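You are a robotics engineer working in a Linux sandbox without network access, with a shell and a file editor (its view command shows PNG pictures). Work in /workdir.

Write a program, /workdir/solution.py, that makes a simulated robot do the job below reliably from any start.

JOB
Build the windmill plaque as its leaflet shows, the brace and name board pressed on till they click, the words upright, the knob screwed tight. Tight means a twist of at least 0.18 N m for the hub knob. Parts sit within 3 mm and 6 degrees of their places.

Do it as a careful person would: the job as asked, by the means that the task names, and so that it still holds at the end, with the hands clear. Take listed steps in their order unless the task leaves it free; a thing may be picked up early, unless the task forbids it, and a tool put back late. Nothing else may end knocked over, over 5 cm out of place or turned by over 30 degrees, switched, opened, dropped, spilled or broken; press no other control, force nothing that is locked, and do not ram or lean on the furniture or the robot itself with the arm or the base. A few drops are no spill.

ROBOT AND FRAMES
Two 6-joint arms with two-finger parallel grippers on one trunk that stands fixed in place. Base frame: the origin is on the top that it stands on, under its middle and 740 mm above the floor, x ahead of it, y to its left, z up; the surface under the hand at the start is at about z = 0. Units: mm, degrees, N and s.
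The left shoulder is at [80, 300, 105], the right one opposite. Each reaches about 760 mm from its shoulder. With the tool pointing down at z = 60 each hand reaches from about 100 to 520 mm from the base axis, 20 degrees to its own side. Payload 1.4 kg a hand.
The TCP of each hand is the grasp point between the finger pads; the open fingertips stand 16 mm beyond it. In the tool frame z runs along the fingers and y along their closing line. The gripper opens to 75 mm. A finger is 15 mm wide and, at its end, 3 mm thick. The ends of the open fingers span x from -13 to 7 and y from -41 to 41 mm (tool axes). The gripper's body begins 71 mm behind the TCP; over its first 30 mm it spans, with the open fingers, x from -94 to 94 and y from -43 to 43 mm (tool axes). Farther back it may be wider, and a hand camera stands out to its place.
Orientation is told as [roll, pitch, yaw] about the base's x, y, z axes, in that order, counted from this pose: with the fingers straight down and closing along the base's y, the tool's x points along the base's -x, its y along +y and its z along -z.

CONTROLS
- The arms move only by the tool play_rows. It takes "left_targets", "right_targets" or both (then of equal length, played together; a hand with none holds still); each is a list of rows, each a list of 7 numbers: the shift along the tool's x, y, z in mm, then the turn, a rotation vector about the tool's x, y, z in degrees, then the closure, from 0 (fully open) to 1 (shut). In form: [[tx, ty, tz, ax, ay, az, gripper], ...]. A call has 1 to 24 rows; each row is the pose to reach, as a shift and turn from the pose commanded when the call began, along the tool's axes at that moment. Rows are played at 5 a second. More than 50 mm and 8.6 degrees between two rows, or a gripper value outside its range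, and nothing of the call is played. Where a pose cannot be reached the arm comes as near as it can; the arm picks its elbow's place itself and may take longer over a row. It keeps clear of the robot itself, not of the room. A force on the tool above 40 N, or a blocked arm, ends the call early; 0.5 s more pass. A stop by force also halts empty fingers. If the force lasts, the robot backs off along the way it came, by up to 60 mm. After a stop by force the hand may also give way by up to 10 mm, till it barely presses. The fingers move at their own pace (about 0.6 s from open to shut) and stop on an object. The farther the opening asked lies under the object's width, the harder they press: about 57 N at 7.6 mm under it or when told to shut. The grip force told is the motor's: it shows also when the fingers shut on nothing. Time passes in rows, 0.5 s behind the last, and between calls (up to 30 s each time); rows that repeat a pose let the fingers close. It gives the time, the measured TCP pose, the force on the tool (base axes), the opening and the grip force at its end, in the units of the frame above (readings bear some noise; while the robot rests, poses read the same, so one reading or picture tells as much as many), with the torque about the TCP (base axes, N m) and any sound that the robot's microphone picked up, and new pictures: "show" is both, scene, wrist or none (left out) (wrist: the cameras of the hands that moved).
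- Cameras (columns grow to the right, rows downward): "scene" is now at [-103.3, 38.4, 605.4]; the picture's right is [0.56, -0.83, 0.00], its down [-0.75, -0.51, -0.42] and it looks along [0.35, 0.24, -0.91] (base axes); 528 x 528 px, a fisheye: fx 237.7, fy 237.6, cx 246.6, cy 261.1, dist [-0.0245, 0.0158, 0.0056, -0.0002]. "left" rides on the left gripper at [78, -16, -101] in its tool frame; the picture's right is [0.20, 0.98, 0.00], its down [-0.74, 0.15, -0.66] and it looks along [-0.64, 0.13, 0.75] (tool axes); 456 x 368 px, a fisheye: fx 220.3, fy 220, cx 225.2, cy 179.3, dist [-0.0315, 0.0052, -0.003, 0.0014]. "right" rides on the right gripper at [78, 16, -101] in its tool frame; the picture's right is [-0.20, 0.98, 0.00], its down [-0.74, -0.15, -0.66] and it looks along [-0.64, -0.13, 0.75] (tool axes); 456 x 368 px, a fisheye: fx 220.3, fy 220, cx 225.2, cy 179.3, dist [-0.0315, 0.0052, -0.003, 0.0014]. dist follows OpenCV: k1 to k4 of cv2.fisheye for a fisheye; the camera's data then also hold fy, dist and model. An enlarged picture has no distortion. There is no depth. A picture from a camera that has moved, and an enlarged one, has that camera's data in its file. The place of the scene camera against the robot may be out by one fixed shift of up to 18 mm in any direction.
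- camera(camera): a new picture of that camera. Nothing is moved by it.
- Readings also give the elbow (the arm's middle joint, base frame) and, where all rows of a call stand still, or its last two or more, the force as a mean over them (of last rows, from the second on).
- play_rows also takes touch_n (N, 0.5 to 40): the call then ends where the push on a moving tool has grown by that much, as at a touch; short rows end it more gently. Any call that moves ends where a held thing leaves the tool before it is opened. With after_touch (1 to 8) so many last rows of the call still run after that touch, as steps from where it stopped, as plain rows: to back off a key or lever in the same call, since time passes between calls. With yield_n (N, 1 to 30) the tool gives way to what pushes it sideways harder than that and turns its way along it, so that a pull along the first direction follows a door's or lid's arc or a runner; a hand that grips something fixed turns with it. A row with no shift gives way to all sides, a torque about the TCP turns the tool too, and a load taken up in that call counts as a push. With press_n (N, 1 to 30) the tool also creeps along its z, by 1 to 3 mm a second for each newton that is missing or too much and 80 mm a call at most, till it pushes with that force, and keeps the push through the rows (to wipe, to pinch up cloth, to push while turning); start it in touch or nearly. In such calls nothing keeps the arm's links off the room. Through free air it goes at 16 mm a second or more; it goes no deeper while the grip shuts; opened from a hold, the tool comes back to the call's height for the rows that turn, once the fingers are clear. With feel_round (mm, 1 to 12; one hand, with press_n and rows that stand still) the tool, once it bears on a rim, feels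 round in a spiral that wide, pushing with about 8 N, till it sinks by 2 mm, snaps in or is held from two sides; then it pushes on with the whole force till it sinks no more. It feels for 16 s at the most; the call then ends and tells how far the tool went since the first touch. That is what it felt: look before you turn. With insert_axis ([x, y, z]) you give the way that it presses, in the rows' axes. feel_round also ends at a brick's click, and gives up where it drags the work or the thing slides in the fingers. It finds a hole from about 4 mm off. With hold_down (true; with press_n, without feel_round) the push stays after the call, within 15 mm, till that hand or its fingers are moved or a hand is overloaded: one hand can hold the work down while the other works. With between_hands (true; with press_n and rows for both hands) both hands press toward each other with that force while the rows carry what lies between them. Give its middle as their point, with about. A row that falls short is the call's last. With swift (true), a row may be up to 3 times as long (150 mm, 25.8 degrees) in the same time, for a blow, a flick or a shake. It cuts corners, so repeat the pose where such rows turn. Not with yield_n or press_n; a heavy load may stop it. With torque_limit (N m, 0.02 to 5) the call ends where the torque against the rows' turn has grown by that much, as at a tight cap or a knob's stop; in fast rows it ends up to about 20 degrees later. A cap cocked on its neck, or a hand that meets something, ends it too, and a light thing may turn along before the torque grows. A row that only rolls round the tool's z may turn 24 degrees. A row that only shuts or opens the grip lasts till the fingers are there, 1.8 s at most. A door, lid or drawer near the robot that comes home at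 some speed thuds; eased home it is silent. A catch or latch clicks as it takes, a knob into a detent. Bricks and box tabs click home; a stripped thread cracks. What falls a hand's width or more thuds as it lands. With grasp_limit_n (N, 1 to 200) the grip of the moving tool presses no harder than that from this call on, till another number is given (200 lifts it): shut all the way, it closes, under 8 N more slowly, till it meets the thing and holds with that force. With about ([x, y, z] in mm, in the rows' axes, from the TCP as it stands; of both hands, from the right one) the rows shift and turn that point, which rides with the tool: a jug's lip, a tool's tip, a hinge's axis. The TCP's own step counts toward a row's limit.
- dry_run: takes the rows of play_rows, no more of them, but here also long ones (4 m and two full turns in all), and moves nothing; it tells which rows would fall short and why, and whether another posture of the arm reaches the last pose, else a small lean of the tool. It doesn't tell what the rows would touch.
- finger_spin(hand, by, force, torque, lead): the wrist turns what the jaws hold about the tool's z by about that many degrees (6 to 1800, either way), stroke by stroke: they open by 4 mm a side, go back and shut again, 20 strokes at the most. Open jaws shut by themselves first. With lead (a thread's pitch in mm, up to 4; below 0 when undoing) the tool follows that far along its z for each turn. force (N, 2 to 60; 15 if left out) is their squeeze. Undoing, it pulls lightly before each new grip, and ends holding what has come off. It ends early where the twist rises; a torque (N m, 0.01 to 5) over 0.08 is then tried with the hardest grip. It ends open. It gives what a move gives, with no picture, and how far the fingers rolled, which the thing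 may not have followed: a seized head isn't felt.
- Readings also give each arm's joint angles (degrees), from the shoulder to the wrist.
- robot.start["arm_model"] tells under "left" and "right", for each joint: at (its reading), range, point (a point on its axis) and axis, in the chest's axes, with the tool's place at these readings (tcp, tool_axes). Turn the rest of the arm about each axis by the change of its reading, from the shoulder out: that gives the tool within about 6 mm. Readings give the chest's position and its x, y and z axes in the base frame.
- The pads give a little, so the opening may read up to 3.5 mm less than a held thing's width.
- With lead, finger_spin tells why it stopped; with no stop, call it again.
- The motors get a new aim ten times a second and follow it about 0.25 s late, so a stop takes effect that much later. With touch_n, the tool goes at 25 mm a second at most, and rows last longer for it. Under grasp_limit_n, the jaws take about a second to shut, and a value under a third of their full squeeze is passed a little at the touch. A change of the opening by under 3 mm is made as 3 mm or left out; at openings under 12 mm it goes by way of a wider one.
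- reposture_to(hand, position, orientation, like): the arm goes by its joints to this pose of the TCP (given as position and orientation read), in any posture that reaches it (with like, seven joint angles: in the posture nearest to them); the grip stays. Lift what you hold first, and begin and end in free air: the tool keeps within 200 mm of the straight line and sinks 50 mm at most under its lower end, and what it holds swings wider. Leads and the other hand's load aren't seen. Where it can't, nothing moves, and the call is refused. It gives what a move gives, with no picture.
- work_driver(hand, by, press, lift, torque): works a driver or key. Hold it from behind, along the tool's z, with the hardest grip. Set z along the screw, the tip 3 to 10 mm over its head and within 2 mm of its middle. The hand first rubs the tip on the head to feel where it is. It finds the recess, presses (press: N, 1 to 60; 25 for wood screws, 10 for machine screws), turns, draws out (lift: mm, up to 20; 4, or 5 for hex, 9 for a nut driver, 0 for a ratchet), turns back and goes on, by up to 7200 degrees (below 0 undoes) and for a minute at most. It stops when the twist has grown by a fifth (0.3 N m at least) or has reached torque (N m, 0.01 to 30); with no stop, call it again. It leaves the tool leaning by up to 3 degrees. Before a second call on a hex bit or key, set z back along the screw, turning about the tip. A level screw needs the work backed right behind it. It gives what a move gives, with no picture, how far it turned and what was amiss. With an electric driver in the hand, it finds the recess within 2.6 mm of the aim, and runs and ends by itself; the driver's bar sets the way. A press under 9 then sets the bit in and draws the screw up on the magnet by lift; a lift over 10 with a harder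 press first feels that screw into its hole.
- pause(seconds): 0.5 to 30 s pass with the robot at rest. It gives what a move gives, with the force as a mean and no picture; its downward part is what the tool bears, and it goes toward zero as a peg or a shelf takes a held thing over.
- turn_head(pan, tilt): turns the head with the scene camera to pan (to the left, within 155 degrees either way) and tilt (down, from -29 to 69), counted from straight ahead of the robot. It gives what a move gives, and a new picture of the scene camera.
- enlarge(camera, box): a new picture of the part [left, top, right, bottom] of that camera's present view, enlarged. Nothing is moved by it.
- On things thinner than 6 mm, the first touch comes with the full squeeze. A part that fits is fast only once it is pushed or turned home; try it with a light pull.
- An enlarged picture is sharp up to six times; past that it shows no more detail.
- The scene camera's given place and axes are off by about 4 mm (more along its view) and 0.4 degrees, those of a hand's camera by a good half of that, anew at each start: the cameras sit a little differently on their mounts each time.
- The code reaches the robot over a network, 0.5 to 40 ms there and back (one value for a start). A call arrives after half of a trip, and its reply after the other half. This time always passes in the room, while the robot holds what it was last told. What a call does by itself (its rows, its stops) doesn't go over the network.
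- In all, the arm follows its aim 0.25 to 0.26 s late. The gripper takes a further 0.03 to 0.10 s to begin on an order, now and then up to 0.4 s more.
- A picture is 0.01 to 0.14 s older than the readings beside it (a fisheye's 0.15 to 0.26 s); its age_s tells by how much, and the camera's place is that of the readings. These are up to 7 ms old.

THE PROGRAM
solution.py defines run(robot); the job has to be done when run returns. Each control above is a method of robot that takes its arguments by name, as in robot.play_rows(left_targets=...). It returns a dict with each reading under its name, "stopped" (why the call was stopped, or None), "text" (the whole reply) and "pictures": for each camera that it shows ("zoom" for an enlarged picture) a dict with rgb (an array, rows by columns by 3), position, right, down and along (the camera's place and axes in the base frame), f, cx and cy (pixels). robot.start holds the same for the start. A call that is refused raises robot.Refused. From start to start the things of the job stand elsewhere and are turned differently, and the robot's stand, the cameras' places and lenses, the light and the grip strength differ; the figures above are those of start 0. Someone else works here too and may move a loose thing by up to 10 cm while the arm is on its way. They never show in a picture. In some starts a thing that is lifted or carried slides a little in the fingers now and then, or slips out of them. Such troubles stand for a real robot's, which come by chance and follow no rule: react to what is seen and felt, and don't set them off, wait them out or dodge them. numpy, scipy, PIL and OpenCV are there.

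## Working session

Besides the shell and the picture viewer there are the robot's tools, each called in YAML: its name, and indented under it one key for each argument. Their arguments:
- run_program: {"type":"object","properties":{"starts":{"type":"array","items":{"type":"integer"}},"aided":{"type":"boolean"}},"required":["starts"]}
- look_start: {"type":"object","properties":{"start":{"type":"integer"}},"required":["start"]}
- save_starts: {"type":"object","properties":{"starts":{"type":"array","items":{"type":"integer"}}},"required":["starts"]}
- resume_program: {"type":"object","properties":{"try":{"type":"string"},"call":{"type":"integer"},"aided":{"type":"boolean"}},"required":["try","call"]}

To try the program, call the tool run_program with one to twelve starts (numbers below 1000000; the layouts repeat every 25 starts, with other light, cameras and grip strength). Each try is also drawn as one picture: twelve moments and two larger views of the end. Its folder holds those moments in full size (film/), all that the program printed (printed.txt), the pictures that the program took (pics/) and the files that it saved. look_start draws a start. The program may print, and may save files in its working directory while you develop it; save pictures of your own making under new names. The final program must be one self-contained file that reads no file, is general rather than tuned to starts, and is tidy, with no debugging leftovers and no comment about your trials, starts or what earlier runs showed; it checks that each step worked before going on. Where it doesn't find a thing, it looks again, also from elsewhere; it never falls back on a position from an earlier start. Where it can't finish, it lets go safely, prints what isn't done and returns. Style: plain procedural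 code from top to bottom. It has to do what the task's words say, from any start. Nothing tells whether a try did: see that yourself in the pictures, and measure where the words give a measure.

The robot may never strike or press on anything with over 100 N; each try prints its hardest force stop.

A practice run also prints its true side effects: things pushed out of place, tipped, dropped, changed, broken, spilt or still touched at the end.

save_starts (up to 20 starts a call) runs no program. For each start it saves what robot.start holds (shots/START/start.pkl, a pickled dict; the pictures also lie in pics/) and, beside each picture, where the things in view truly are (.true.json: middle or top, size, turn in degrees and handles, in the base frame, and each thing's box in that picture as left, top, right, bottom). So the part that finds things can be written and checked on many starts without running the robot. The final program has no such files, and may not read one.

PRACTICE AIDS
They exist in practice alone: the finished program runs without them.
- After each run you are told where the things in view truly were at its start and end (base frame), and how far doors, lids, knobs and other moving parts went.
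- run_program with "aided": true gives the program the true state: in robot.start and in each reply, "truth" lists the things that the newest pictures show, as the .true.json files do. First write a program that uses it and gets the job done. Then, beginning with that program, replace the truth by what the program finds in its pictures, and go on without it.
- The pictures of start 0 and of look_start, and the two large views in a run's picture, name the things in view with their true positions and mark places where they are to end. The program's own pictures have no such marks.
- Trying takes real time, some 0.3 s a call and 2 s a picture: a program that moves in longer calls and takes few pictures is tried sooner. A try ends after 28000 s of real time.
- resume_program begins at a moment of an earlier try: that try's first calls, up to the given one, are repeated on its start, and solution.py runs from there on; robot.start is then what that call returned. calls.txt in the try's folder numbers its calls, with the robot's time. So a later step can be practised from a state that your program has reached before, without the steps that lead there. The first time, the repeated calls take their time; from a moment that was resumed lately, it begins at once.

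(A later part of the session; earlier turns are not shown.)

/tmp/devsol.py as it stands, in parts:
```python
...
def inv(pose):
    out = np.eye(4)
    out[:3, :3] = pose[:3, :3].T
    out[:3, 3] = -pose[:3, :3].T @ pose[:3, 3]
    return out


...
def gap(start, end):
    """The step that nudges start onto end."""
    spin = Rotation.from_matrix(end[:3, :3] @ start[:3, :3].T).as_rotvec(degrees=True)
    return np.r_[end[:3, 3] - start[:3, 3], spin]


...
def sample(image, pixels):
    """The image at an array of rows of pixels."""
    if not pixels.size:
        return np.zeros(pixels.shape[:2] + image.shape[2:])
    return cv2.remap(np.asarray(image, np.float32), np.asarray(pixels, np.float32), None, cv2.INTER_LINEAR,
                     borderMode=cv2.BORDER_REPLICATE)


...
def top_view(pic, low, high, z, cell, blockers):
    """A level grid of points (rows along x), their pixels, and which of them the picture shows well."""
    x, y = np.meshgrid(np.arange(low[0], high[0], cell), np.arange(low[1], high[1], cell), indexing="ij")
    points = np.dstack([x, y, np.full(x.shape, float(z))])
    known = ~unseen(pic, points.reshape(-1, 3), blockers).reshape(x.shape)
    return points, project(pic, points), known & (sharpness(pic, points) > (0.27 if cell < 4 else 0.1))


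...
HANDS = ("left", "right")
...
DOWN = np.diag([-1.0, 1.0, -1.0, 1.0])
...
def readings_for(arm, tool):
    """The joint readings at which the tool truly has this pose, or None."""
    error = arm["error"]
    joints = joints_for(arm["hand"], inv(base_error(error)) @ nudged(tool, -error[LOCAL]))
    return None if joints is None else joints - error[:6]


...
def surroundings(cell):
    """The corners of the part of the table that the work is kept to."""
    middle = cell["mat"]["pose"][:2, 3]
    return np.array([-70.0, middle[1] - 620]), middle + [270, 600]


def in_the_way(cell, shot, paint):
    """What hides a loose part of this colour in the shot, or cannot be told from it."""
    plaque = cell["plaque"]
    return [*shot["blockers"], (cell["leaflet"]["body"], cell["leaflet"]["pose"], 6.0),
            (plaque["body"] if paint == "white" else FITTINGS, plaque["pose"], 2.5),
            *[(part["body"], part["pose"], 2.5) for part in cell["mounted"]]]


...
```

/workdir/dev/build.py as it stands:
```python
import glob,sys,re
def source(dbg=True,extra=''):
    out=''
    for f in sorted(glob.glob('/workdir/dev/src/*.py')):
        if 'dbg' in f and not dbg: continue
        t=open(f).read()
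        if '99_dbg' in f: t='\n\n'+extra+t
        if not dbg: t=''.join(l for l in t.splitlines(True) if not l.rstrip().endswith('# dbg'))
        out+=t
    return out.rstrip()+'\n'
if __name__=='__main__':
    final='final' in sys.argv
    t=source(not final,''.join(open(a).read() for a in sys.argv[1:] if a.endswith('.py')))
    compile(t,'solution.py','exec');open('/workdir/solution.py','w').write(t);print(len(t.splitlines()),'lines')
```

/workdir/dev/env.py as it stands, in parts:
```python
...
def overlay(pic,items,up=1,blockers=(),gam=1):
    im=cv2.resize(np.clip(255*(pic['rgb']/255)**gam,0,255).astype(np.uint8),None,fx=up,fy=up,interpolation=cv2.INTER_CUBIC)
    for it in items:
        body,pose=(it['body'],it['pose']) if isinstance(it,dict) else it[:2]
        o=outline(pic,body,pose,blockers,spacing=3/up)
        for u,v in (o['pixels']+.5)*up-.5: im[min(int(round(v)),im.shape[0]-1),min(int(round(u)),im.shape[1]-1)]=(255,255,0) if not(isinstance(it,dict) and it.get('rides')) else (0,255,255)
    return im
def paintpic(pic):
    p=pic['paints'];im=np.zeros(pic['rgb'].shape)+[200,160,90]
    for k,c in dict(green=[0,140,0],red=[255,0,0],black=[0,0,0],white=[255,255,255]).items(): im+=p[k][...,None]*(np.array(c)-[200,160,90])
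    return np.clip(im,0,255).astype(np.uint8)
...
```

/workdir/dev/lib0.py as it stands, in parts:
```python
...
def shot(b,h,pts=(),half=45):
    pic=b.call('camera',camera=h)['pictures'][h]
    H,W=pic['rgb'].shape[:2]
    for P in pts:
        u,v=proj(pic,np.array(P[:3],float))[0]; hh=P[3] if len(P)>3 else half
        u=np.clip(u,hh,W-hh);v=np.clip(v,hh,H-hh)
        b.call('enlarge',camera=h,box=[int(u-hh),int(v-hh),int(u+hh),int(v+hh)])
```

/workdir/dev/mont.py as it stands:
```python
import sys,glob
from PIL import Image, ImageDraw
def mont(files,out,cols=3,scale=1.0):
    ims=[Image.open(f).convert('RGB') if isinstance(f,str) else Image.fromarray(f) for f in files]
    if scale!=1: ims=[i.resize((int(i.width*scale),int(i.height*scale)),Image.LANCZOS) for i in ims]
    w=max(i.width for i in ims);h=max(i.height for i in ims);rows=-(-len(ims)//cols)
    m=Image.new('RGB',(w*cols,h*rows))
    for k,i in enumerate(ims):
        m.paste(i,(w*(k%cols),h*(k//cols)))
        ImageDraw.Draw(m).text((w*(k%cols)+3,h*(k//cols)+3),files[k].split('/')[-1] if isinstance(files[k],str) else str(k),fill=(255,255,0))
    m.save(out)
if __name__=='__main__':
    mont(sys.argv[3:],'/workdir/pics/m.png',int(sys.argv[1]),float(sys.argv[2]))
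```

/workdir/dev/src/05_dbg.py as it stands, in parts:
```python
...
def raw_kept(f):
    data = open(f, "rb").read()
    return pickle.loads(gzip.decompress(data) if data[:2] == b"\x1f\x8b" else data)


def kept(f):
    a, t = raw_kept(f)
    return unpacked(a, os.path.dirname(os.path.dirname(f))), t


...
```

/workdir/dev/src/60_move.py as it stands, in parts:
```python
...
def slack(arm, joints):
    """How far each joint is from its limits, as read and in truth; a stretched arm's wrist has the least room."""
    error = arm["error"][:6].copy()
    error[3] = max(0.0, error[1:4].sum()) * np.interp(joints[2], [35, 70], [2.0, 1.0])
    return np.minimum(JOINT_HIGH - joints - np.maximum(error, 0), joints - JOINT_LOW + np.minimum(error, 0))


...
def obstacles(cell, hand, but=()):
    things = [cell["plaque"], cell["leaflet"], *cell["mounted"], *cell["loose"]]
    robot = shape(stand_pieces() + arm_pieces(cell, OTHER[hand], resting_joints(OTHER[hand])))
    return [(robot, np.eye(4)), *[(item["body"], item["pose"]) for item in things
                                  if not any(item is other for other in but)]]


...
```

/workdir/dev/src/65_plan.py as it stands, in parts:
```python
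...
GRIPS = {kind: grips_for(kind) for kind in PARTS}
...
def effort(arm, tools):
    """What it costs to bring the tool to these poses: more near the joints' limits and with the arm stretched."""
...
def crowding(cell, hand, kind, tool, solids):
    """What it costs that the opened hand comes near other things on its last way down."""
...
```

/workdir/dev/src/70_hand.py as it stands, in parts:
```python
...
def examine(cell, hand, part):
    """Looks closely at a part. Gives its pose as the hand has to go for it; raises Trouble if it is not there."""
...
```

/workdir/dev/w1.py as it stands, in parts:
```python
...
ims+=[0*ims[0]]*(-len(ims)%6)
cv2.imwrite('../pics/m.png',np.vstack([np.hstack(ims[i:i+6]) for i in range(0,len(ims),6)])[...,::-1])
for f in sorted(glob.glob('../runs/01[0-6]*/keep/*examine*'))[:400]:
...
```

```bash
cd /workdir/dev; python3 v1.py 030_start6 26 33 41 63 111 115; python3 - <<'EOF'
from env import *
for run,shiftxy in (('030_start6',0),('030_start9',0),('030_start4',0),('030_start0',0),('030_start3',0),('030_start14',0),('029_start1',0),('029_start2',0),('029_start5',0),('029_start7',0)):
    fs=sorted(glob.glob(f'../runs/{run}/keep/*advance*'))
    for f in (fs[0],fs[min(8,len(fs)-1)],fs[-1]):
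        a,_=raw_kept(f);c=a[0]
        print(run,c['plaque']['pose'][:2,3],[c['arms'][h]['error'][6:9] for h in HANDS])
EOF
```

```text
030_start6 [ 322.47 -111.41] [array([-23.86,   6.07,  -0.39]), array([-23.59,   5.02,  -0.43])]
030_start6 [ 322.03 -110.68] [array([-34.04,   2.75,  -0.08]), array([-30.03,   0.72,  -0.51])]
030_start6 [ 322.56 -110.21] [array([-34.21,   4.05,  -0.47]), array([-33.27,   1.9 ,  -0.42])]
030_start9 [ 316.71 -123.84] [array([-19.34,  -2.04,  -0.01]), array([-22.5 ,  -1.58,  -0.3 ])]
030_start9 [ 316.69 -123.7 ] [array([-16.65,  -0.12,  -0.84]), array([-33.08,  -3.69,  -0.29])]
030_start9 [ 316.21 -123.96] [array([-15.97,   0.07,  -3.67]), array([-25.78,  -5.25,  -4.31])]
030_start4 [350.24 -65.87] [array([13.09,  0.3 ,  0.22]), array([-4.23,  1.65, -0.24])]
030_start4 [350.26 -65.5 ] [array([28.92,  5.77, -2.53]), array([-4.23,  1.65, -0.24])]
030_start4 [350.06 -65.81] [array([29.78,  5.99, -7.41]), array([-0.97,  0.11, -3.79])]
030_start0 [335.03 210.74] [array([-2.62,  4.96, -0.06]), array([-6.19,  6.27, -0.22])]
030_start0 [334.74 210.25] [array([ 3.23, 11.14, -0.8 ]), array([-6.19,  6.27, -0.22])]
030_start0 [335.9  210.71] [array([ 4.47, 11.6 , -2.16]), array([-10.8 ,  10.87,  -0.26])]
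030_start3 [303.18 224.89] [array([ 4.51, -7.52,  0.05]), array([ 5.03, -5.29,  0.05])]
030_start3 [303.01 225.41] [array([ 13.26, -10.97,  -1.41]), array([ 5.03, -5.29,  0.05])]
030_start3 [303.71 225.04] [array([ 13.67, -10.92,  -1.72]), array([15.03, -9.  , -1.07])]
030_start14 [282.62 223.79] [array([-2.48, -3.07,  0.14]), array([ 2.36, -8.58, -0.01])]
030_start14 [282.37 224.16] [array([ 4.79, -3.93, -1.32]), array([ 2.36, -8.58, -0.01])]
030_start14 [282.66 224.19] [array([ 5.23, -4.22, -2.5 ]), array([-4.18, -3.67, -0.27])]
029_start1 [331.02 -33.97] [array([-2.89, -7.35,  0.09]), array([-10.9 , -13.24,  -0.3 ])]
029_start1 [331.29 -33.44] [array([ 0.65, -9.2 , -0.74]), array([-10.9 , -13.24,  -0.3 ])]
029_start1 [331.3  -33.61] [array([ 0.15, -8.62, -2.33]), array([-17.48, -12.12,  -1.41])]
029_start2 [ 348.44 -122.79] [array([ 2.18, -4.9 ,  0.07]), array([ 0.52, -4.92, -0.17])]
029_start2 [ 348.44 -121.76] [array([ 6.49, -1.58, -1.03]), array([-3.35, -3.51, -0.11])]
029_start2 [ 348.96 -122.35] [array([ 8.47, -1.89, -1.73]), array([ 2.17, -5.38, -1.7 ])]
029_start5 [ 339.77 -131.88] [array([ 0.31, -7.7 ,  0.05]), array([ 12.01, -12.  ,   0.4 ])]
029_start5 [ 339.66 -132.44] [array([ -0.59, -10.96,  -0.83]), array([ 17.4 , -13.04,  -0.86])]
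029_start5 [ 340.53 -131.85] [array([  0.57, -10.87,  -1.41]), array([ 21.92, -12.09,  -3.42])]
029_start7 [335.08 -16.95] [array([-3.14,  6.98, -0.15]), array([2.22, 3.5 , 0.2 ])]
029_start7 [334.2 -16.3] [array([-9.53,  2.6 , -0.75]), array([2.22, 3.5 , 0.2 ])]
029_start7 [334.59 -17.04] [array([-9.66,  2.69, -1.3 ]), array([13.55,  2.22, -5.57])]
```

View /workdir/pics/m.png

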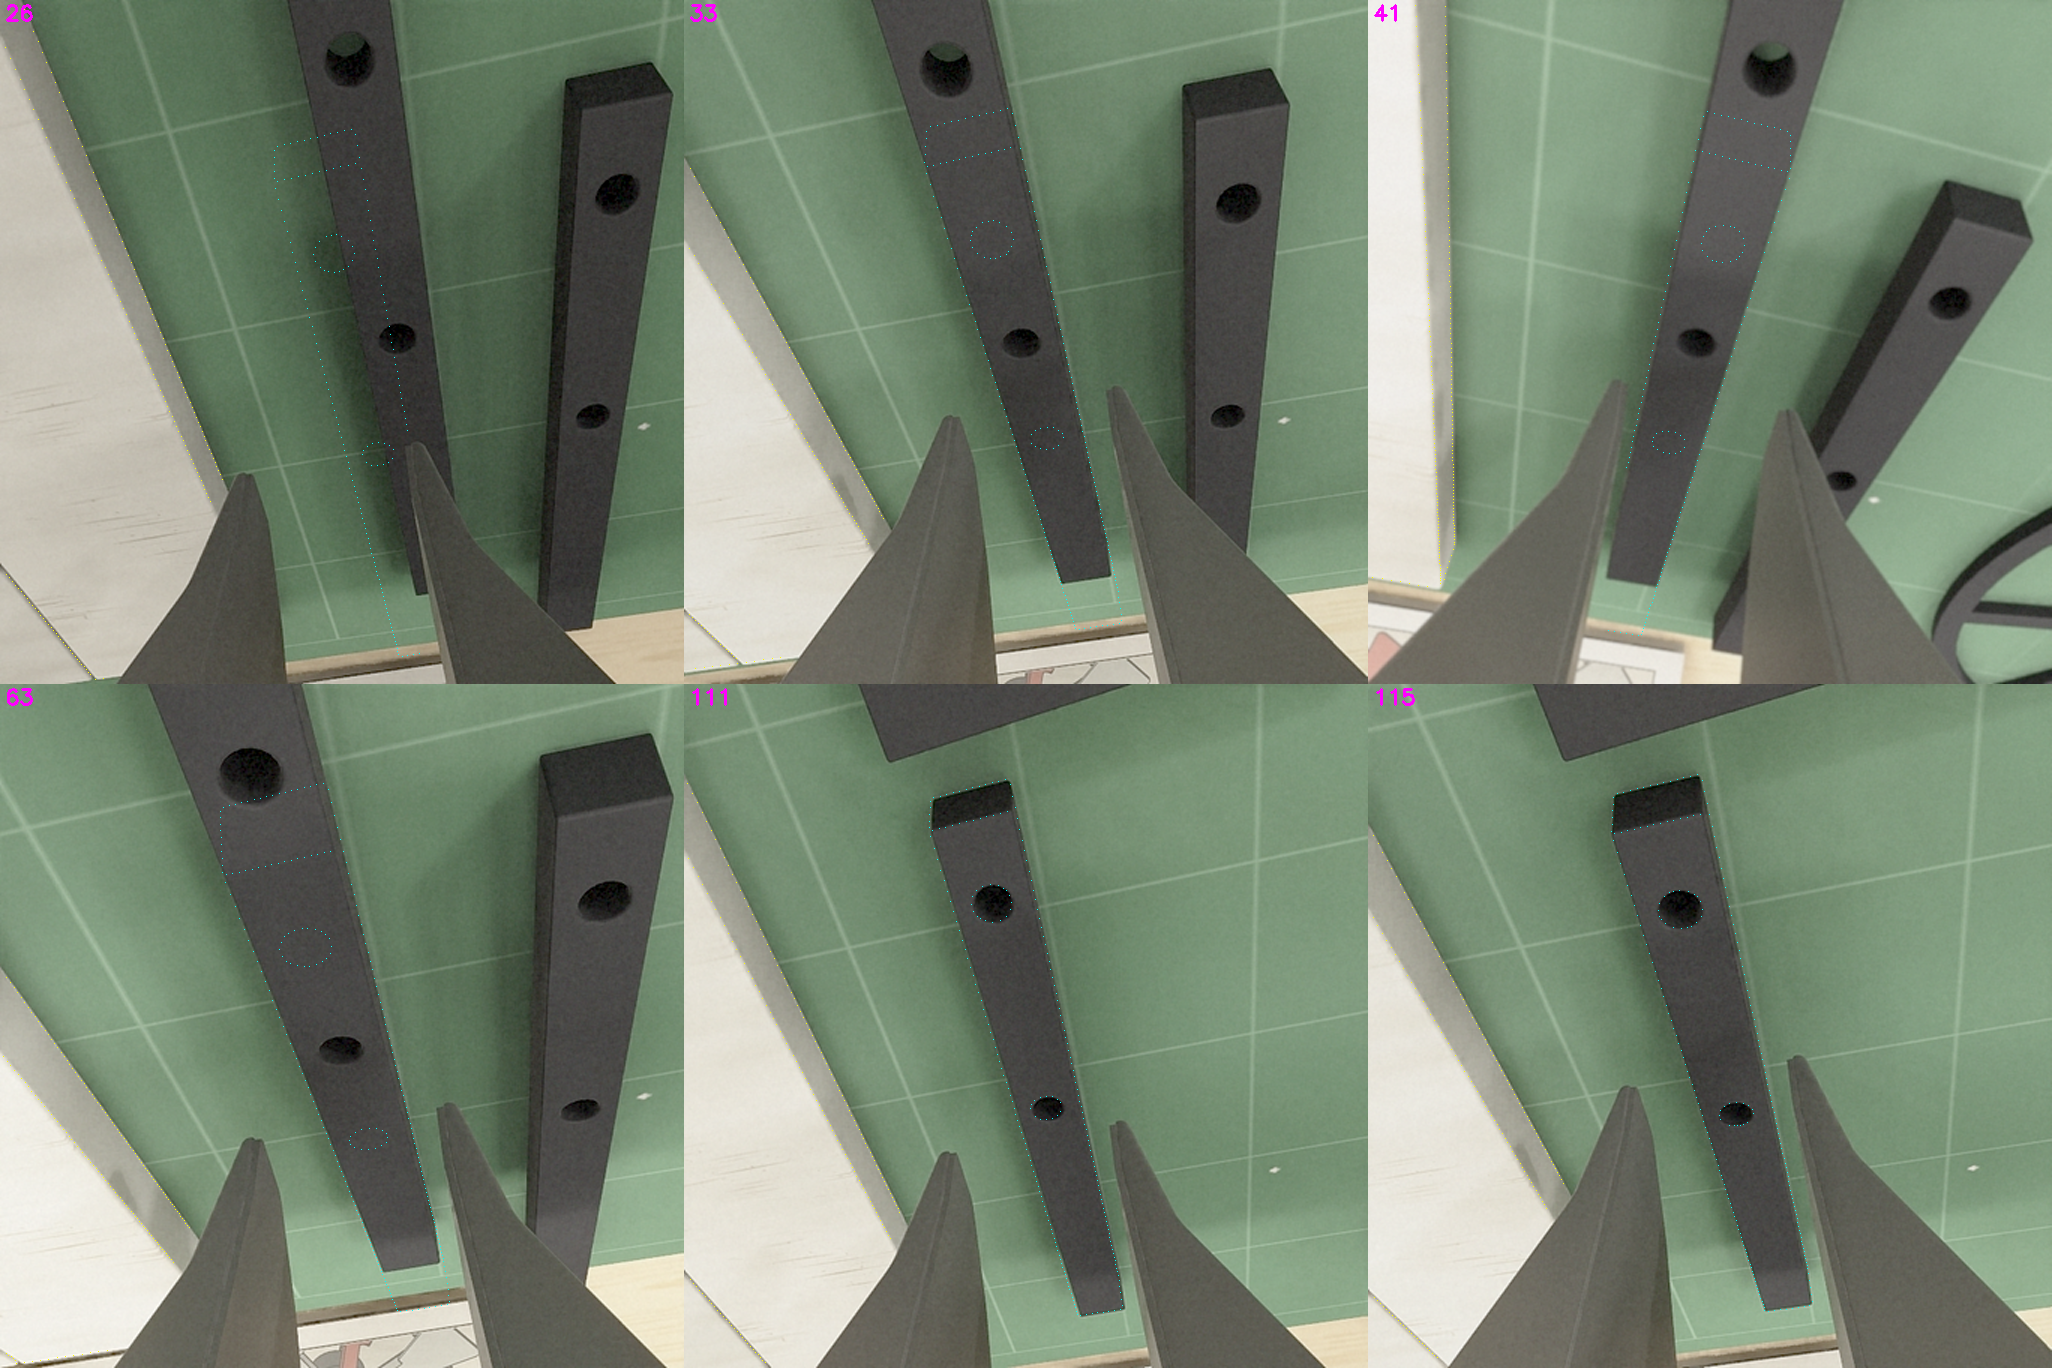

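```bash
cd /workdir; dev/lg 030_start6 24 26 'guess|fitted|gone'; echo; dev/lg 030_start4 0 660 'silver|hunt' | grep -v -E 'guess|load|verify|picked|examined' | cut -c1-150 | head -70
```

```text
[26] guess leg [462.5 266.42] 0.26 0.6
[26] guess brace [452. 236.42] 0.43 0.95
[26] guess wheel [438.5 224.42] 0.32 0.8
[26] guess knob [429.5 207.92] 0.66 1.0
[26] fitted wheel [436.69 222.79 9.01] 11.83 0.08 319 0.93 0.32905895 0.8027878 4213.425
[26] fitted knob [427.18 207.73 8.96] 0.04 0.02 28 0.58 0.6630396 1.0 1109.3962
[26] guess leg [411.5 90.92] 0.75 0.94
[26] guess brace [386. 90.92] 0.85 1.0
[26] guess wheel [470. 72.92] -0.25 0.54
[26] guess knob [413. 87.92] 0.2 1.0
[26] fitted leg [409.99 90.64 8.95] -0.43 0.11 89 0.97 0.74592316 0.9306533 1939.7828
[26] fitted brace [384.74 90.86 8.97] -0.42 0.08 75 0.81 0.835789 1.0 1328.7028
[26] guess leg [410. 90.92] 0.93 0.94
[26] guess brace [384.5 90.92] 1.02 1.0
[26] guess wheel [416. 72.92] -0.32 0.82
[26] guess knob [350. 92.42] 0.27 1.0
[26] fitted leg [409.92 90.64 8.96] -0.42 0.10 89 0.97 0.7466517 0.93067926 1939.7865
[26] fitted brace [380.3 90.88 8.95] -0.37 0.12 76 0.90 0.83342797 1.0 1314.0045
[26] guess leg [321.5 50.42] 0.56 0.74
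[26] guess brace [321.5 50.42] 0.61 0.9
[26] guess wheel [263. 92.42] -0.16 0.28
[26] guess knob [281. 51.92] 0.3 0.39
[26] fitted leg [320.55 50.14 9. ] 1.50 0.02 108 0.71 0.60576814 0.7531493 1265.1349
[26] fitted brace [322.54 50.22 9.01] 1.21 0.02 85 0.74 0.693657 0.95581084 867.309
[26] guess silver sail [531.5 26.42] 0.08 0.09
[26] guess cover [546.5 23.42] 0.05 0.14
[26] guess silver sail [537.5 -105.58] 0.06 0.07
[26] guess cover [554. -113.08] 0.04 0.09

[7] fitted silver sail [489.38 -266.22 8.95] -85.70 0.06 32 0.92 0.69689554 1.0 2161.536
[7] fitted silver sail [335.82 -305.27 8.99] 140.10 0.05 21 0.49 0.82220185 0.8611408 1769.533
[7] fitted silver sail [316.54 -265.57 8.98] -89.00 0.02 35 0.95 0.777126 0.99223846 2189.6282
[7] fitted silver sail [190.4 257.57 8.97] -117.22 0.10 29 0.25 0.6924158 0.8328377 1611.546
[7] fitted silver sail [511.61 -301.48 9. ] 149.19 0.03 19 0.48 0.805846 0.82412386 1759.127
[7] fitted silver sail [336.21 -304.34 9. ] 140.44 0.03 15 0.61 0.82441705 0.88030297 1780.0923
[7] fitted silver sail [316.82 -264.75 9.01] -89.10 0.01 27 0.94 0.8098806 0.99557096 2288.6777
[7] fitted silver sail [196.8 257.09 11.14] -125.35 21.94 31 0.22 0.5009229 1.0 1188.5833
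[11] fitted silver sail [316.94 -266.52 8.99] -89.19 0.07 38 0.90 0.7949477 0.91134185 2074.0405
[16] fitted silver sail [497.14 -267.7 8.92] -92.86 0.11 46 0.47 0.65387875 1.0 2266.4434
[16] fitted silver sail [509.3 -302.33 8.96] 150.29 0.11 35 0.46 0.77313095 0.9397633 1813.211
[147] fitted silver sail [156.74 238.28 9. ] -10.15 0.03 69 0.28 0.54665697 0.8517571 1269.0566
[147] fitted silver sail [293.71 545.24 -0.05] 130.03 0.01 53 0.18 0.33515638 1.0 942.90216
[147] fitted silver sail [197.3 541.93 -0.01] 152.01 0.06 58 0.36 0.34123737 1.0 921.5321
[147] fitted silver sail [187.86 546.13 -0.02] 152.84 0.06 57 0.27 0.31072047 1.0 844.767
[270] fitted silver sail [488.88 -267.17 8.94] -85.46 0.01 55 0.90 0.7782738 0.86467665 2452.7231
[270] fitted silver sail [497.93 -264.33 8.85] -98.22 0.08 57 0.34 0.72877645 0.927402 2180.56
[270] fitted silver sail [317.18 -266. 8.99] -89.24 0.02 76 0.92 0.96202457 1.0 2236.048
[304] fitted silver sail [315.45 -266.62 8.97] -89.76 0.04 43 0.95 0.71898574 0.8325816 2493.3977
[375] hunt red sail [335. -481.7] 1.87
[378] fitted silver sail [401.99 -396.18 8.96] -93.65 0.12 67 0.97 0.8321714 1.0 2499.6108
[378] fitted silver sail [517.56 -296.92 9.01] 169.58 0.02 39 0.35 0.74174833 0.9992122 1710.677
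[378] fitted silver sail [522.68 -295. 8.95] 171.93 0.07 37 0.34 0.7230722 0.9819474 1667.5519
[381] fitted silver sail [488.85 -266.31 8.96] -85.66 0.08 49 0.90 0.7332228 0.9955656 2590.8936
[381] fitted silver sail [401.91 -396.16 9. ] -93.20 0.09 88 0.96 0.8839656 1.0 2518.8547
[381] fitted silver sail [528.99 -281.73 8.97] -168.15 0.07 41 0.21 0.52653694 0.8569144 1275.7112
[415] hunt red sail [233. -226.7] 0.87
[418] fitted silver sail [316.65 -266.08 8.97] -89.53 0.09 60 0.96 0.811413 1.0 2604.3357
[418] fitted silver sail [413.34 -438.41 8.96] 139.17 0.12 33 0.29 0.5699361 0.63123435 1329.2775
[422] fitted silver sail [316.77 -265.86 8.99] -89.39 0.12 56 0.96 0.76101106 0.84535646 2446.3406
[458] plan silver sail [4.1, 3.9, 4.2] [401.91 -396.16 9. ] right direct
[462] fitted silver sail [316.76 -265.85 8.96] -88.47 0.12 63 0.91 0.69875073 0.79138345 1657.5399
[462] fitted silver sail [401.59 -395.47 8.97] -93.15 0.08 58 0.80 0.6176898 0.7214452 1462.259
[462] plan silver sail [3.8, 3.9, -2.4] [402.22 -396.13 8.99] right direct
[503] plan silver sail [4.2, 4.4] [488.88 -267.17 8.94] right direct
[508] fitted silver sail [310.62 -268.36 8.99] -78.79 0.09 61 0.32 0.42787838 1.0 1260.2224
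[508] fitted silver sail [488.57 -265.27 8.98] -84.99 0.19 75 0.89 0.62614375 0.72478014 1522.006
[508] plan silver sail [4.4, -1.8] [489.24 -266.06 9.01] right direct
[539] plan silver sail [5.7] [316.77 -265.86 8.99] right direct
[542] fitted silver sail [317.02 -266.04 9.02] -89.37 0.11 110 0.96 0.9766304 0.99959576 2306.4194
[542] plan silver sail [-0.1] [316.6 -265.68 9.01] right direct
[575] hunt silver sail [554. -25.7] 1.64
[577] hunt silver sail [179. 532.3] 1.49
[581] fitted silver sail [204.54 537. 0. ] 149.03 0.03 63 0.29 0.8691857 1.0 2051.0034
[581] fitted silver sail [284.39 540.66 -0.06] 139.00 0.04 55 0.23 0.6541618 1.0 1582.1592
[581] fitted silver sail [168.54 524.39 0.02] 46.80 0.03 68 0.37 0.5804159 1.0 1462.2052
[581] hunt silver sail [305. 532.3] 1.37
[583] fitted silver sail [199.87 532.08 0.01] 148.93 0.04 73 0.17 0.31637973 1.0 732.62854
[583] fitted silver sail [270.1 534.33 -0.02] 130.60 0.05 69 0.27 0.35955912 1.0 836.44653
[583] hunt silver sail [563. -193.7] 1.13
[586] hunt silver sail [521. -448.7] 1.37
[588] hunt silver sail [338. -67.7] 0.99
[590] hunt silver sail [449. -118.7] 0.66
[592] hunt silver sail [242. -4.7] 0.60
[595] hunt silver sail [185. 229.3] 1.36
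[598] fitted silver sail [191.03 263.75 8.03] -104.96 21.92 56 0.25 0.4008461 1.0 1024.4834
[598] hunt silver sail [248. -142.7] 0.53
[601] hunt silver sail [425. 16.3] 0.52
[604] hunt silver sail [569. 82.3] 0.59
[606] hunt silver sail [572. -292.7] 0.31
[609] hunt silver sail [-70. 13.3] 0.28
[614] hunt silver sail [629. -685.7] 0.27
[618] hunt silver sail [65. -301.7] 0.24
[618] hunt silver sail [62. 310.3] 0.24
[618] hunt silver sail [629. 532.3] 0.16
[621] hunt silver sail [356. -169.7] 0.13
[624] hunt silver sail [32. -10.7] 0.11
[627] hunt silver sail [62. -685.7] 0.09
[633] hunt silver sail [56. 208.3] 0.08
[636] fitted silver sail [192.85 261.99 8.99] -121.58 0.00 37 0.22 0.6282851 0.9948181 1402.1991
```

```bash
cd /workdir; dev/lg 030_start9 300 330 'plan|dry|exam|TROUB' | cut -c1-200; dev/lg 030_start4 300 332 'plan|exam|TROUB|picked|try|stirred'
```

```text
[308] dry left [129.03 -183.69 192.85] every row is in reach
[313] dry right [158.31 -376.97 30.09] every row is in reach
[314] dry right [198.13 60. 28.97] right hand would fall short: row 4, 5 (row 4: joint 6 at its end (1 is at the shoulder); short by 59.0 mm and 113.0 degrees; no clear posture reaches
[315] dry right [201.06 70.93 28.97] every row is in reach
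[316] dry right [199.3 71.95 27. ] every row is in reach
[317] dry right [228.13 60. 28.97] right hand would fall short: row 4, 5 (row 4: joint 6 at its end (1 is at the shoulder); short by 57.0 mm and 110.0 degrees; no clear posture reaches
[318] dry right [231.06 70.93 28.97] every row is in reach
[319] dry right [229.3 71.95 27. ] every row is in reach
[319] plan red sail [32.5, 40.8] [153.61 -359. 7.03] right direct
[324] examined red sail [153.88 -357.77 9.19] 123.93 23.31 252 0.89 [-0.02 -0.01 -0.06 0. -0.01 -0. ]
[324] plan red sail [inf, inf] [153.88 -357.77 9.19] None relay
[324] TROUBLE no hand gets at the red sail
[329] plan red sail [3.5] [319.43 -547.96 8.99] right direct
[300] plan red sail [inf, inf] [186.4 -237.2 8.68] None relay
[304] examined red sail [190.08 -235.97 9. ] -7.44 0.00 45 0.96 [-0. 0. -0. -0. -0. -0.]
[305] plan red sail [46.6, inf] [190.08 -235.97 9. ] right direct
[309] examined red sail [189.58 -238.97 9. ] -10.48 0.01 175 0.62 [0.17 0.37 0.23 -0.02 0.08 -0.01]
[313] examined red sail [191.29 -240.05 9. ] -12.24 0.01 155 0.54 [0.16 0.16 0.14 -0.02 0.09 -0.01]
[314] picked red sail [-2.22 -1. -0.06 -0.53 0.3 1.47] 11.30
[330] TROUBLE the right arm does not get there
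```

```bash
cd /workdir/dev; ./lg 030_start4 586 590 '.' | grep -v lag; ls ../runs/030_start4/keep | awk -F_ '$1>=586&&$1<=590'; python3 - <<'EOF'
from env import *
f=glob.glob('../runs/030_start4/keep/0588_*notice*')[0]
(cell,shot,pic),_=kept(f)
low,high=surroundings(cell)
points,pixels,known=top_view(pic,low,high,15.,3.,in_the_way(cell,shot,'white'))
w=sample(pic['paints']['white'],pixels);rgb=sample(pic['rgb'],pixels)*known[...,None]
top=np.hstack([rgb[150:,:160],np.repeat((255*w*known)[150:,:160,None],3,2)]).astype(np.uint8)
top=cv2.resize(top,None,fx=2.85,fy=2.85)
im=np.hstack([overlay(pic,[cell['leaflet']]),paintpic(pic)])
cv2.imwrite('../pics/m.png',np.vstack([im,top[:,:912]])[...,::-1])
EOF
```

```text
[586] register 1 [(128, 0.89), (57, 0.83)]
[586] camera right [-0.6 0.54 -0.03 0.01 0.01 -0.08] plaque 57 0.83
[586] guess leg [509. -438.2] -0.29 0.51
[586] guess brace [509. -438.2] -0.21 0.51
[586] guess wheel [509. -438.2] -0.43 0.49
[586] guess knob [530. -409.7] -0.45 1.0
[586] guess silver sail [572. -133.7] 0.07 0.11
[586] guess cover [591.5 -141.2] 0.02 0.05
[586] guess silver sail [522.5 -463.7] 0.12 0.3
[586] guess cover [507.5 -463.7] 0.01 0.19
[586] hunt silver sail [521. -448.7] 1.37
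[586] route right 1 18.00 15.00
[588] register 1 [(123, 0.9), (0, 0.0)]
[588] camera right [-0.81 -0.35 -0.63 -0.07 0.03 -0.16] plaque 0 0.00
[588] guess silver sail [572. -262.7] 0.07 0.11
[588] guess cover [593. -229.7] 0.02 0.04
[588] guess silver sail [540.5 -433.7] -0.17 1.0
[588] guess cover [534.5 -445.7] -0.44 1.0
[588] hunt silver sail [338. -67.7] 0.99
[588] route right 1 18.00 15.00
[590] register 1 [(439, 0.7), (134, 0.87)]
[590] camera right [-0.68 0.19 0.49 0.01 -0.2 0.11] plaque 133 0.88
[590] guess leg [305. -82.7] 0.15 0.18
[590] guess brace [344. -88.7] 0.3 0.37
[590] guess wheel [350. -79.7] -0.08 0.17
[590] guess knob [314. -111.2] 0.3 0.49
[590] guess leg [303.5 -81.2] 0.15 0.18
[590] guess brace [303.5 -81.2] 0.3 0.38
[590] guess wheel [296. -85.7] -0.1 0.25
[590] guess knob [290. -70.7] 0.37 0.4
[590] guess silver sail [573.5 -229.7] 0.06 0.11
[590] guess cover [593. -255.2] 0.03 0.07
[590] hunt silver sail [449. -118.7] 0.66
[590] route right 1 18.00 15.00
0586_0270_place_camera.pkl
0586_0271_notice.pkl
0588_0272_place_camera.pkl
0588_0273_notice.pkl
0590_0274_place_camera.pkl
0590_0275_notice.pkl
```

View /workdir/pics/m.png

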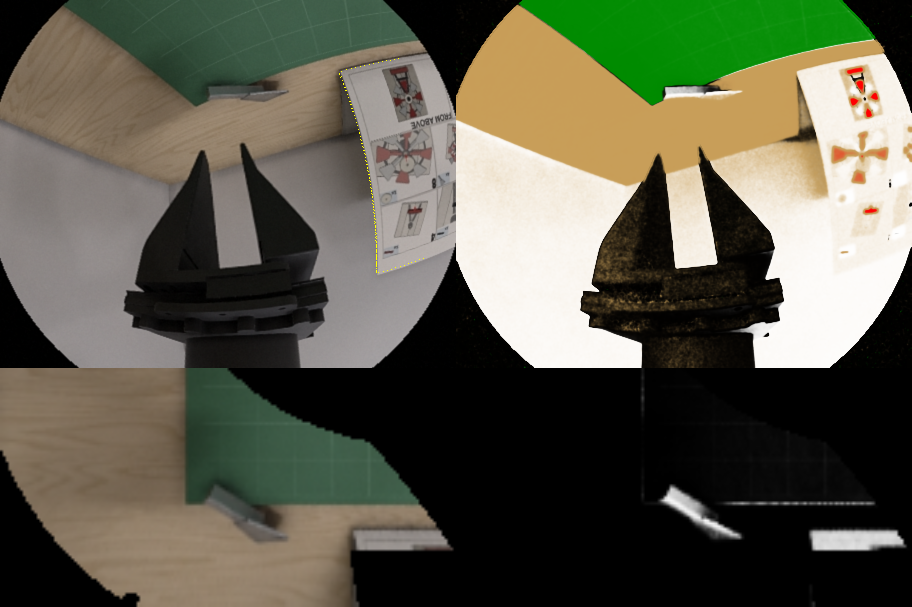

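```bash
cd /workdir/dev; cat > g1.py <<'EOF'
from env import *
def why(cell,hand,part,tool):
    arm=cell['arms'][hand];j=readings_for(arm,tool)
    if j is None: return 'far'
    s=slack(arm,j)
    if s.min()<2.5: return 'j%d %.0f'%(s.argmin()+1,s.min())
    c=crowding(cell,hand,part['kind'],tool,obstacles(cell,hand,[part]))
    return 'crowd %.1f eff %.1f'%(c,effort(arm,[tool]))
if __name__=='__main__':
    permitted=lambda *a:True
    f=sorted(glob.glob('../runs/030_start9/keep/0324_*advance*'))[0]
    (cell,),_=kept(f)
    print([(p['kind'],p['pose'][:3,3]) for p in cell['loose']])
    f=sorted(glob.glob('../runs/030_start9/keep/0324_*examine*'))[0]
    (c2,shot,part),_=kept(f);look=lambda *a:shot
    examine(c2,'right',part);cell=c2
    print(part['pose'],cell['arms']['right']['error'][:11])
    for cost,grip in GRIPS['red sail']:
        tool=part['pose']@inv(grip);g=gap(DOWN,inv(grip))
        print('%.0f'%cost,inv(grip)[:3,3],gap(DOWN,tool)[3:],why(cell,'right',part,tool),readings_for(cell['arms']['right'],tool))
    cv2.imwrite('../pics/m.png',np.hstack([overlay(p,[part],1)[:368] for p in shot['pics']])[...,::-1])
EOF
python3 g1.py; grep -h ' load ' ../runs/029*/log.txt ../runs/030*/log.txt | sed 's/\[ */[/g; s/  */ /g' | awk '{n=NF; v=$(n-2)+0; if (v>3||v<-3) print}' | cut -c1-140 | head -30
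```

```text
[('cover', array([222.02, 185.04,   9.02])), ('silver sail', array([ 479.02, -332.08,    8.98])), ('silver sail', array([ 478.05, -440.44,    9.01])), ('silver sail', array([ 284.15, -324.18,    8.99])), ('red sail', array([ 153.88, -357.77,    9.19]))]
[318] load red sail [(47, np.float64(0.09)), (66, np.float64(0.91))] [3.78 1.55 -1.2 -15.13 -8.26 2.39]Traceback (most recent call last):
  File "/workdir/dev/g1.py", line 16, in <module>
    examine(c2,'right',part);cell=c2
    ~~~~~~~^^^^^^^^^^^^^^^^^
  File "/tmp/devsol.py", line 1766, in examine
    shot = look(cell, hand, corners_of(part))
  File "/tmp/devsol.py", line 991, in look
    shot = wrist_shot(cell, hand, focus)
  File "/tmp/devsol.py", line 951, in wrist_shot
    pics = [{**snap(cell, hand), "pose": camera}]
               ~~~~^^^^^^^^^^^^
  File "/tmp/devsol.py", line 872, in snap
    return picture(act(cell, "camera", camera=camera)["pictures"][camera], cell["gains"][camera])
                   ~~~^^^^^^^^^^^^^^^^^^^^^^^^^^^^^^^
  File "/tmp/devsol.py", line 863, in act
    reply = getattr(cell["robot"], control)(**arguments)
                    ~~~~^^^^^^^^^
KeyError: 'robot'
```

View /workdir/pics/m.png

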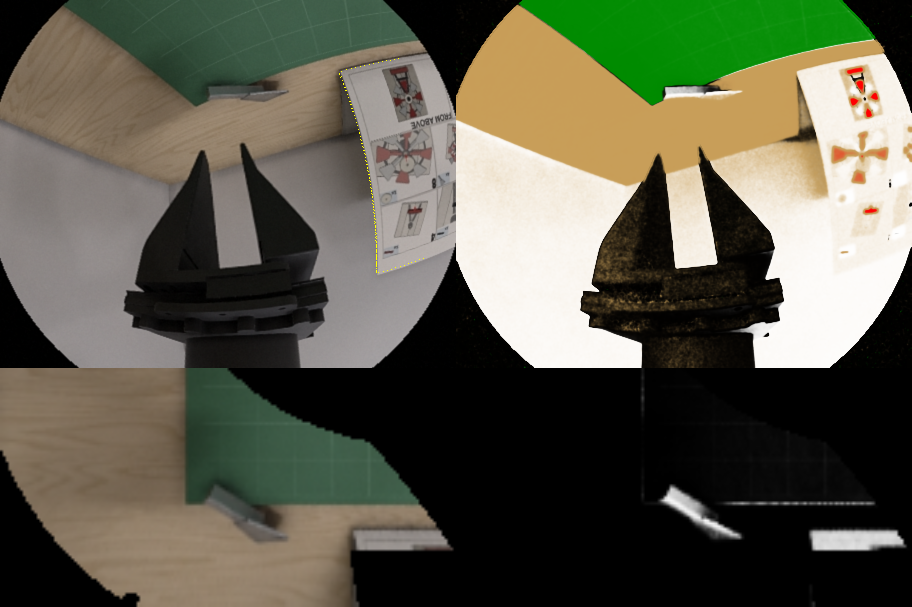

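```bash
cd /workdir/dev; cat > g1.py <<'EOF'
from env import *
import env
def why(cell,hand,part,tool):
    arm=cell['arms'][hand];j=readings_for(arm,tool)
    if j is None: return 'far'
    s=slack(arm,j)
    if s.min()<2.5: return 'j%d %.0f'%(s.argmin()+1,s.min())
    c=crowding(cell,hand,part['kind'],tool,obstacles(cell,hand,[part]))
    return 'crowd %.1f eff %.1f'%(c,effort(arm,[tool]))
if __name__=='__main__':
    env.permitted=lambda *a:True
    f=sorted(glob.glob('../runs/030_start9/keep/0324_*advance*'))[0]
    (cell,),_=kept(f);part=cell['loose'][-1]
    print(part['pose'],cell['arms']['right']['error'][:11])
    for cost,grip in GRIPS['red sail']:
        tool=part['pose']@inv(grip);g=gap(DOWN,inv(grip))
        print('%.0f'%cost,inv(grip)[:3,3],tool[:3,2],why(cell,'right',part,tool),readings_for(cell['arms']['right'],tool).round())
    f=sorted(glob.glob('../runs/030_start9/keep/0324_*examine*'))[0]
    (c2,shot,_),_=kept(f)
    cv2.imwrite('../pics/m.png',np.hstack([overlay(p,[part],1)[:368] for p in shot['pics']])[...,::-1])
EOF
python3 g1.py; cat p1.py | head -50; ls ../shots
```

```text
[[  -0.54   -0.74   -0.4   153.88]
 [   0.8    -0.59    0.02 -357.77]
 [  -0.25   -0.31    0.92    9.19]
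 [   0.      0.      0.      1.  ]] [  0.16   0.48  -0.22  -1.28   0.06  -0.47 -28.31  -4.77  -0.5   -0.16  -0.42]
0 [-23.9   0.   18. ] [ 0.4  -0.02 -0.92] j6 -48 [ -42.  -66.  163.   66.   76. -165.]
2 [-27.19   0.    18.59] [ 0.27  0.15 -0.95] j6 -58 [ -49.  -46.  156.   67.   73. -176.]
3 [-13.1  -0.   18. ] [ 0.4  -0.02 -0.92] crowd inf eff 0.1 [-50. -38. 153.  50.  73.   6.]
5 [-16.47   0.    19.38] [ 0.27  0.15 -0.95] crowd inf eff 0.0 [-50. -22. 146.  54.  73.   3.]
5 [-9.81 -0.   18.59] [ 0.5  -0.18 -0.85] crowd inf eff 0.2 [-49. -57. 160.  50.  76.  11.]
6 [-20.53   0.    19.38] [ 0.5  -0.18 -0.85] j6 -20 [ -13.  -89.  168.   71.   94. -137.]
10 [-30.24   0.    18.45] [ 0.14  0.31 -0.94] j6 -60 [-51. -28. 148.  71.  73. 178.]
13 [-19.77   0.    19.99] [ 0.14  0.31 -0.94] crowd inf eff 0.0 [-50.  -7. 138.  60.  72.  -1.]
13 [-6.76 -0.   18.45] [ 0.58 -0.34 -0.74] crowd inf eff 2.3 [-43. -79. 165.  54.  82.  19.]
17 [-32.09   0.    17.95] [ 0.05  0.41 -0.91] j6 -58 [-51. -18. 143.  74.  73. 176.]
20 [-21.87   0.    19.97] [ 0.05  0.41 -0.91] crowd inf eff 0.0 [-49.   2. 132.  64.  73.  -2.]
21 [-23.9    1.95  19.47] [ 0.48  0.06 -0.87] j6 -53 [-65. -62. 164.  70.  63. 171.]
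21 [-23.9   -1.95  19.47] [ 0.3  -0.09 -0.95] j6 -28 [ -21.  -63.  161.   65.   89. -146.]
23 [-27.16   1.95  20.05] [ 0.36  0.22 -0.9 ] j6 -51 [-63. -42. 157.  69.  65. 169.]
23 [-27.16  -1.95  20.05] [ 0.18  0.08 -0.98] j6 -45 [ -35.  -46.  154.   67.   81. -162.]
24 [-4.91 -0.   17.95] [ 0.62 -0.44 -0.65] j2 -7 [-28. -95. 168.  59.  95.  29.]
24 [-13.1   -1.95  19.47] [ 0.3  -0.09 -0.95] crowd inf eff 0.3 [-41. -38. 152.  51.  83.  16.]
24 [-13.1    1.95  19.47] [ 0.48  0.06 -0.87] crowd inf eff 0.1 [-60. -36. 154.  51.  64.  -3.]
25 [-20.56  -1.95  20.84] [ 0.41 -0.25 -0.88] crowd inf eff 14.0 [  11.  -74.  166.   68.  109. -115.]
25 [-20.56   1.95  20.84] [ 0.59 -0.11 -0.8 ] j6 -53 [-70. -85. 169.  77.  60. 171.]
26 [-9.84 -1.95 20.05] [ 0.41 -0.25 -0.88] crowd inf eff 0.4 [-35. -55. 158.  50.  89.  23.]
26 [-9.84  1.95 20.05] [ 0.59 -0.11 -0.8 ] crowd inf eff 0.0 [-63. -54. 161.  51.  63.  -2.]
28 [-16.44  -1.95  20.84] [ 0.18  0.08 -0.98] crowd inf eff 0.2 [-43. -22. 144.  55.  80.  10.]
28 [-16.44   1.95  20.84] [ 0.36  0.22 -0.9 ] crowd inf eff 0.1 [-58. -20. 146.  55.  65.  -5.]
31 [-30.2    1.95  19.92] [ 0.23  0.38 -0.89] j6 -50 [-60. -26. 149.  72.  68. 168.]
31 [-30.2   -1.95  19.92] [ 0.05  0.24 -0.97] j6 -54 [ -41.  -29.  147.   71.   78. -172.]
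34 [-6.8  -1.95 19.92] [ 0.49 -0.41 -0.77] crowd inf eff 0.6 [-22. -73. 163.  54. 102.  35.]
34 [-6.8   1.95 19.92] [ 0.67 -0.27 -0.7 ] crowd inf eff 1.2 [-66. -76. 166.  56.  60.  -1.]
35 [-19.72  -1.95  21.47] [ 0.05  0.24 -0.97] crowd inf eff 0.1 [-44.  -8. 137.  61.  78.   6.]
35 [-19.72   1.95  21.47] [ 0.23  0.38 -0.89] crowd inf eff 0.1 [-56.  -5. 138.  61.  67.  -7.]
40 [-32.03   1.95  19.44] [ 0.14  0.48 -0.86] j6 -49 [-59. -16. 143.  76.  69. 167.]
40 [-32.03  -1.95  19.44] [-0.04  0.34 -0.94] j6 -59 [ -43.  -19.  142.   75.   78. -176.]
43 [-4.97  1.95 19.44] [ 0.71 -0.36 -0.61] j2 -5 [-71. -93. 168.  63.  57.  -1.]
44 [-4.97 -1.95 19.44] [ 0.53 -0.51 -0.68] crowd inf eff 5.2 [ -2. -81. 166.  59. 119.  50.]
46 [-21.8   -1.95  21.45] [-0.04  0.34 -0.94] crowd inf eff 0.0 [-44.   1. 131.  65.  78.   3.]
46 [-21.8    1.95  21.45] [ 0.14  0.48 -0.86] crowd inf eff 0.1 [-55.   3. 133.  65.  67.  -8.]
from env import *
run,call=sys.argv[1],int(sys.argv[2])
(cell,),_=kept(sorted(glob.glob(f'../runs/{run}/keep/{call:04d}_*advance*'))[0])
DBG['say']=True
for p in cell['loose']: print(p['kind'],p['pose'][:3,3],round(heading(p['pose'])),round(lean(p['pose'])),'examined' in p,round(p['merit']))
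places=open_places(cell);kind=places[0][0];seats=[s for k,ss in places if k==kind for s in ss]
for part in cell['loose']:
    if part['kind']!=kind: continue
    for hand in HANDS:
        c=grip_costs(cell,hand,kind,part['pose']);solids=obstacles(cell,hand,[part])
        print(part['pose'][:3,3],hand,'reach',np.isfinite(c).sum(),'of',len(c),[(i,round(c[i],1),round(crowding(cell,hand,kind,part['pose']@inv(GRIPS[kind][i][1]),solids),1)) for i in np.argsort(c)[:10] if np.isfinite(c[i])])
    t=time.time();print('direct',direct_plan(cell,part,seats)[:2],time.time()-t);t=time.time();print('relay',relay_plan(cell,part,seats)[:2],time.time()-t)
0
1
10
11
12
13
14
15
16
17
18
19
2
3
4
5
6
7
8
9
```

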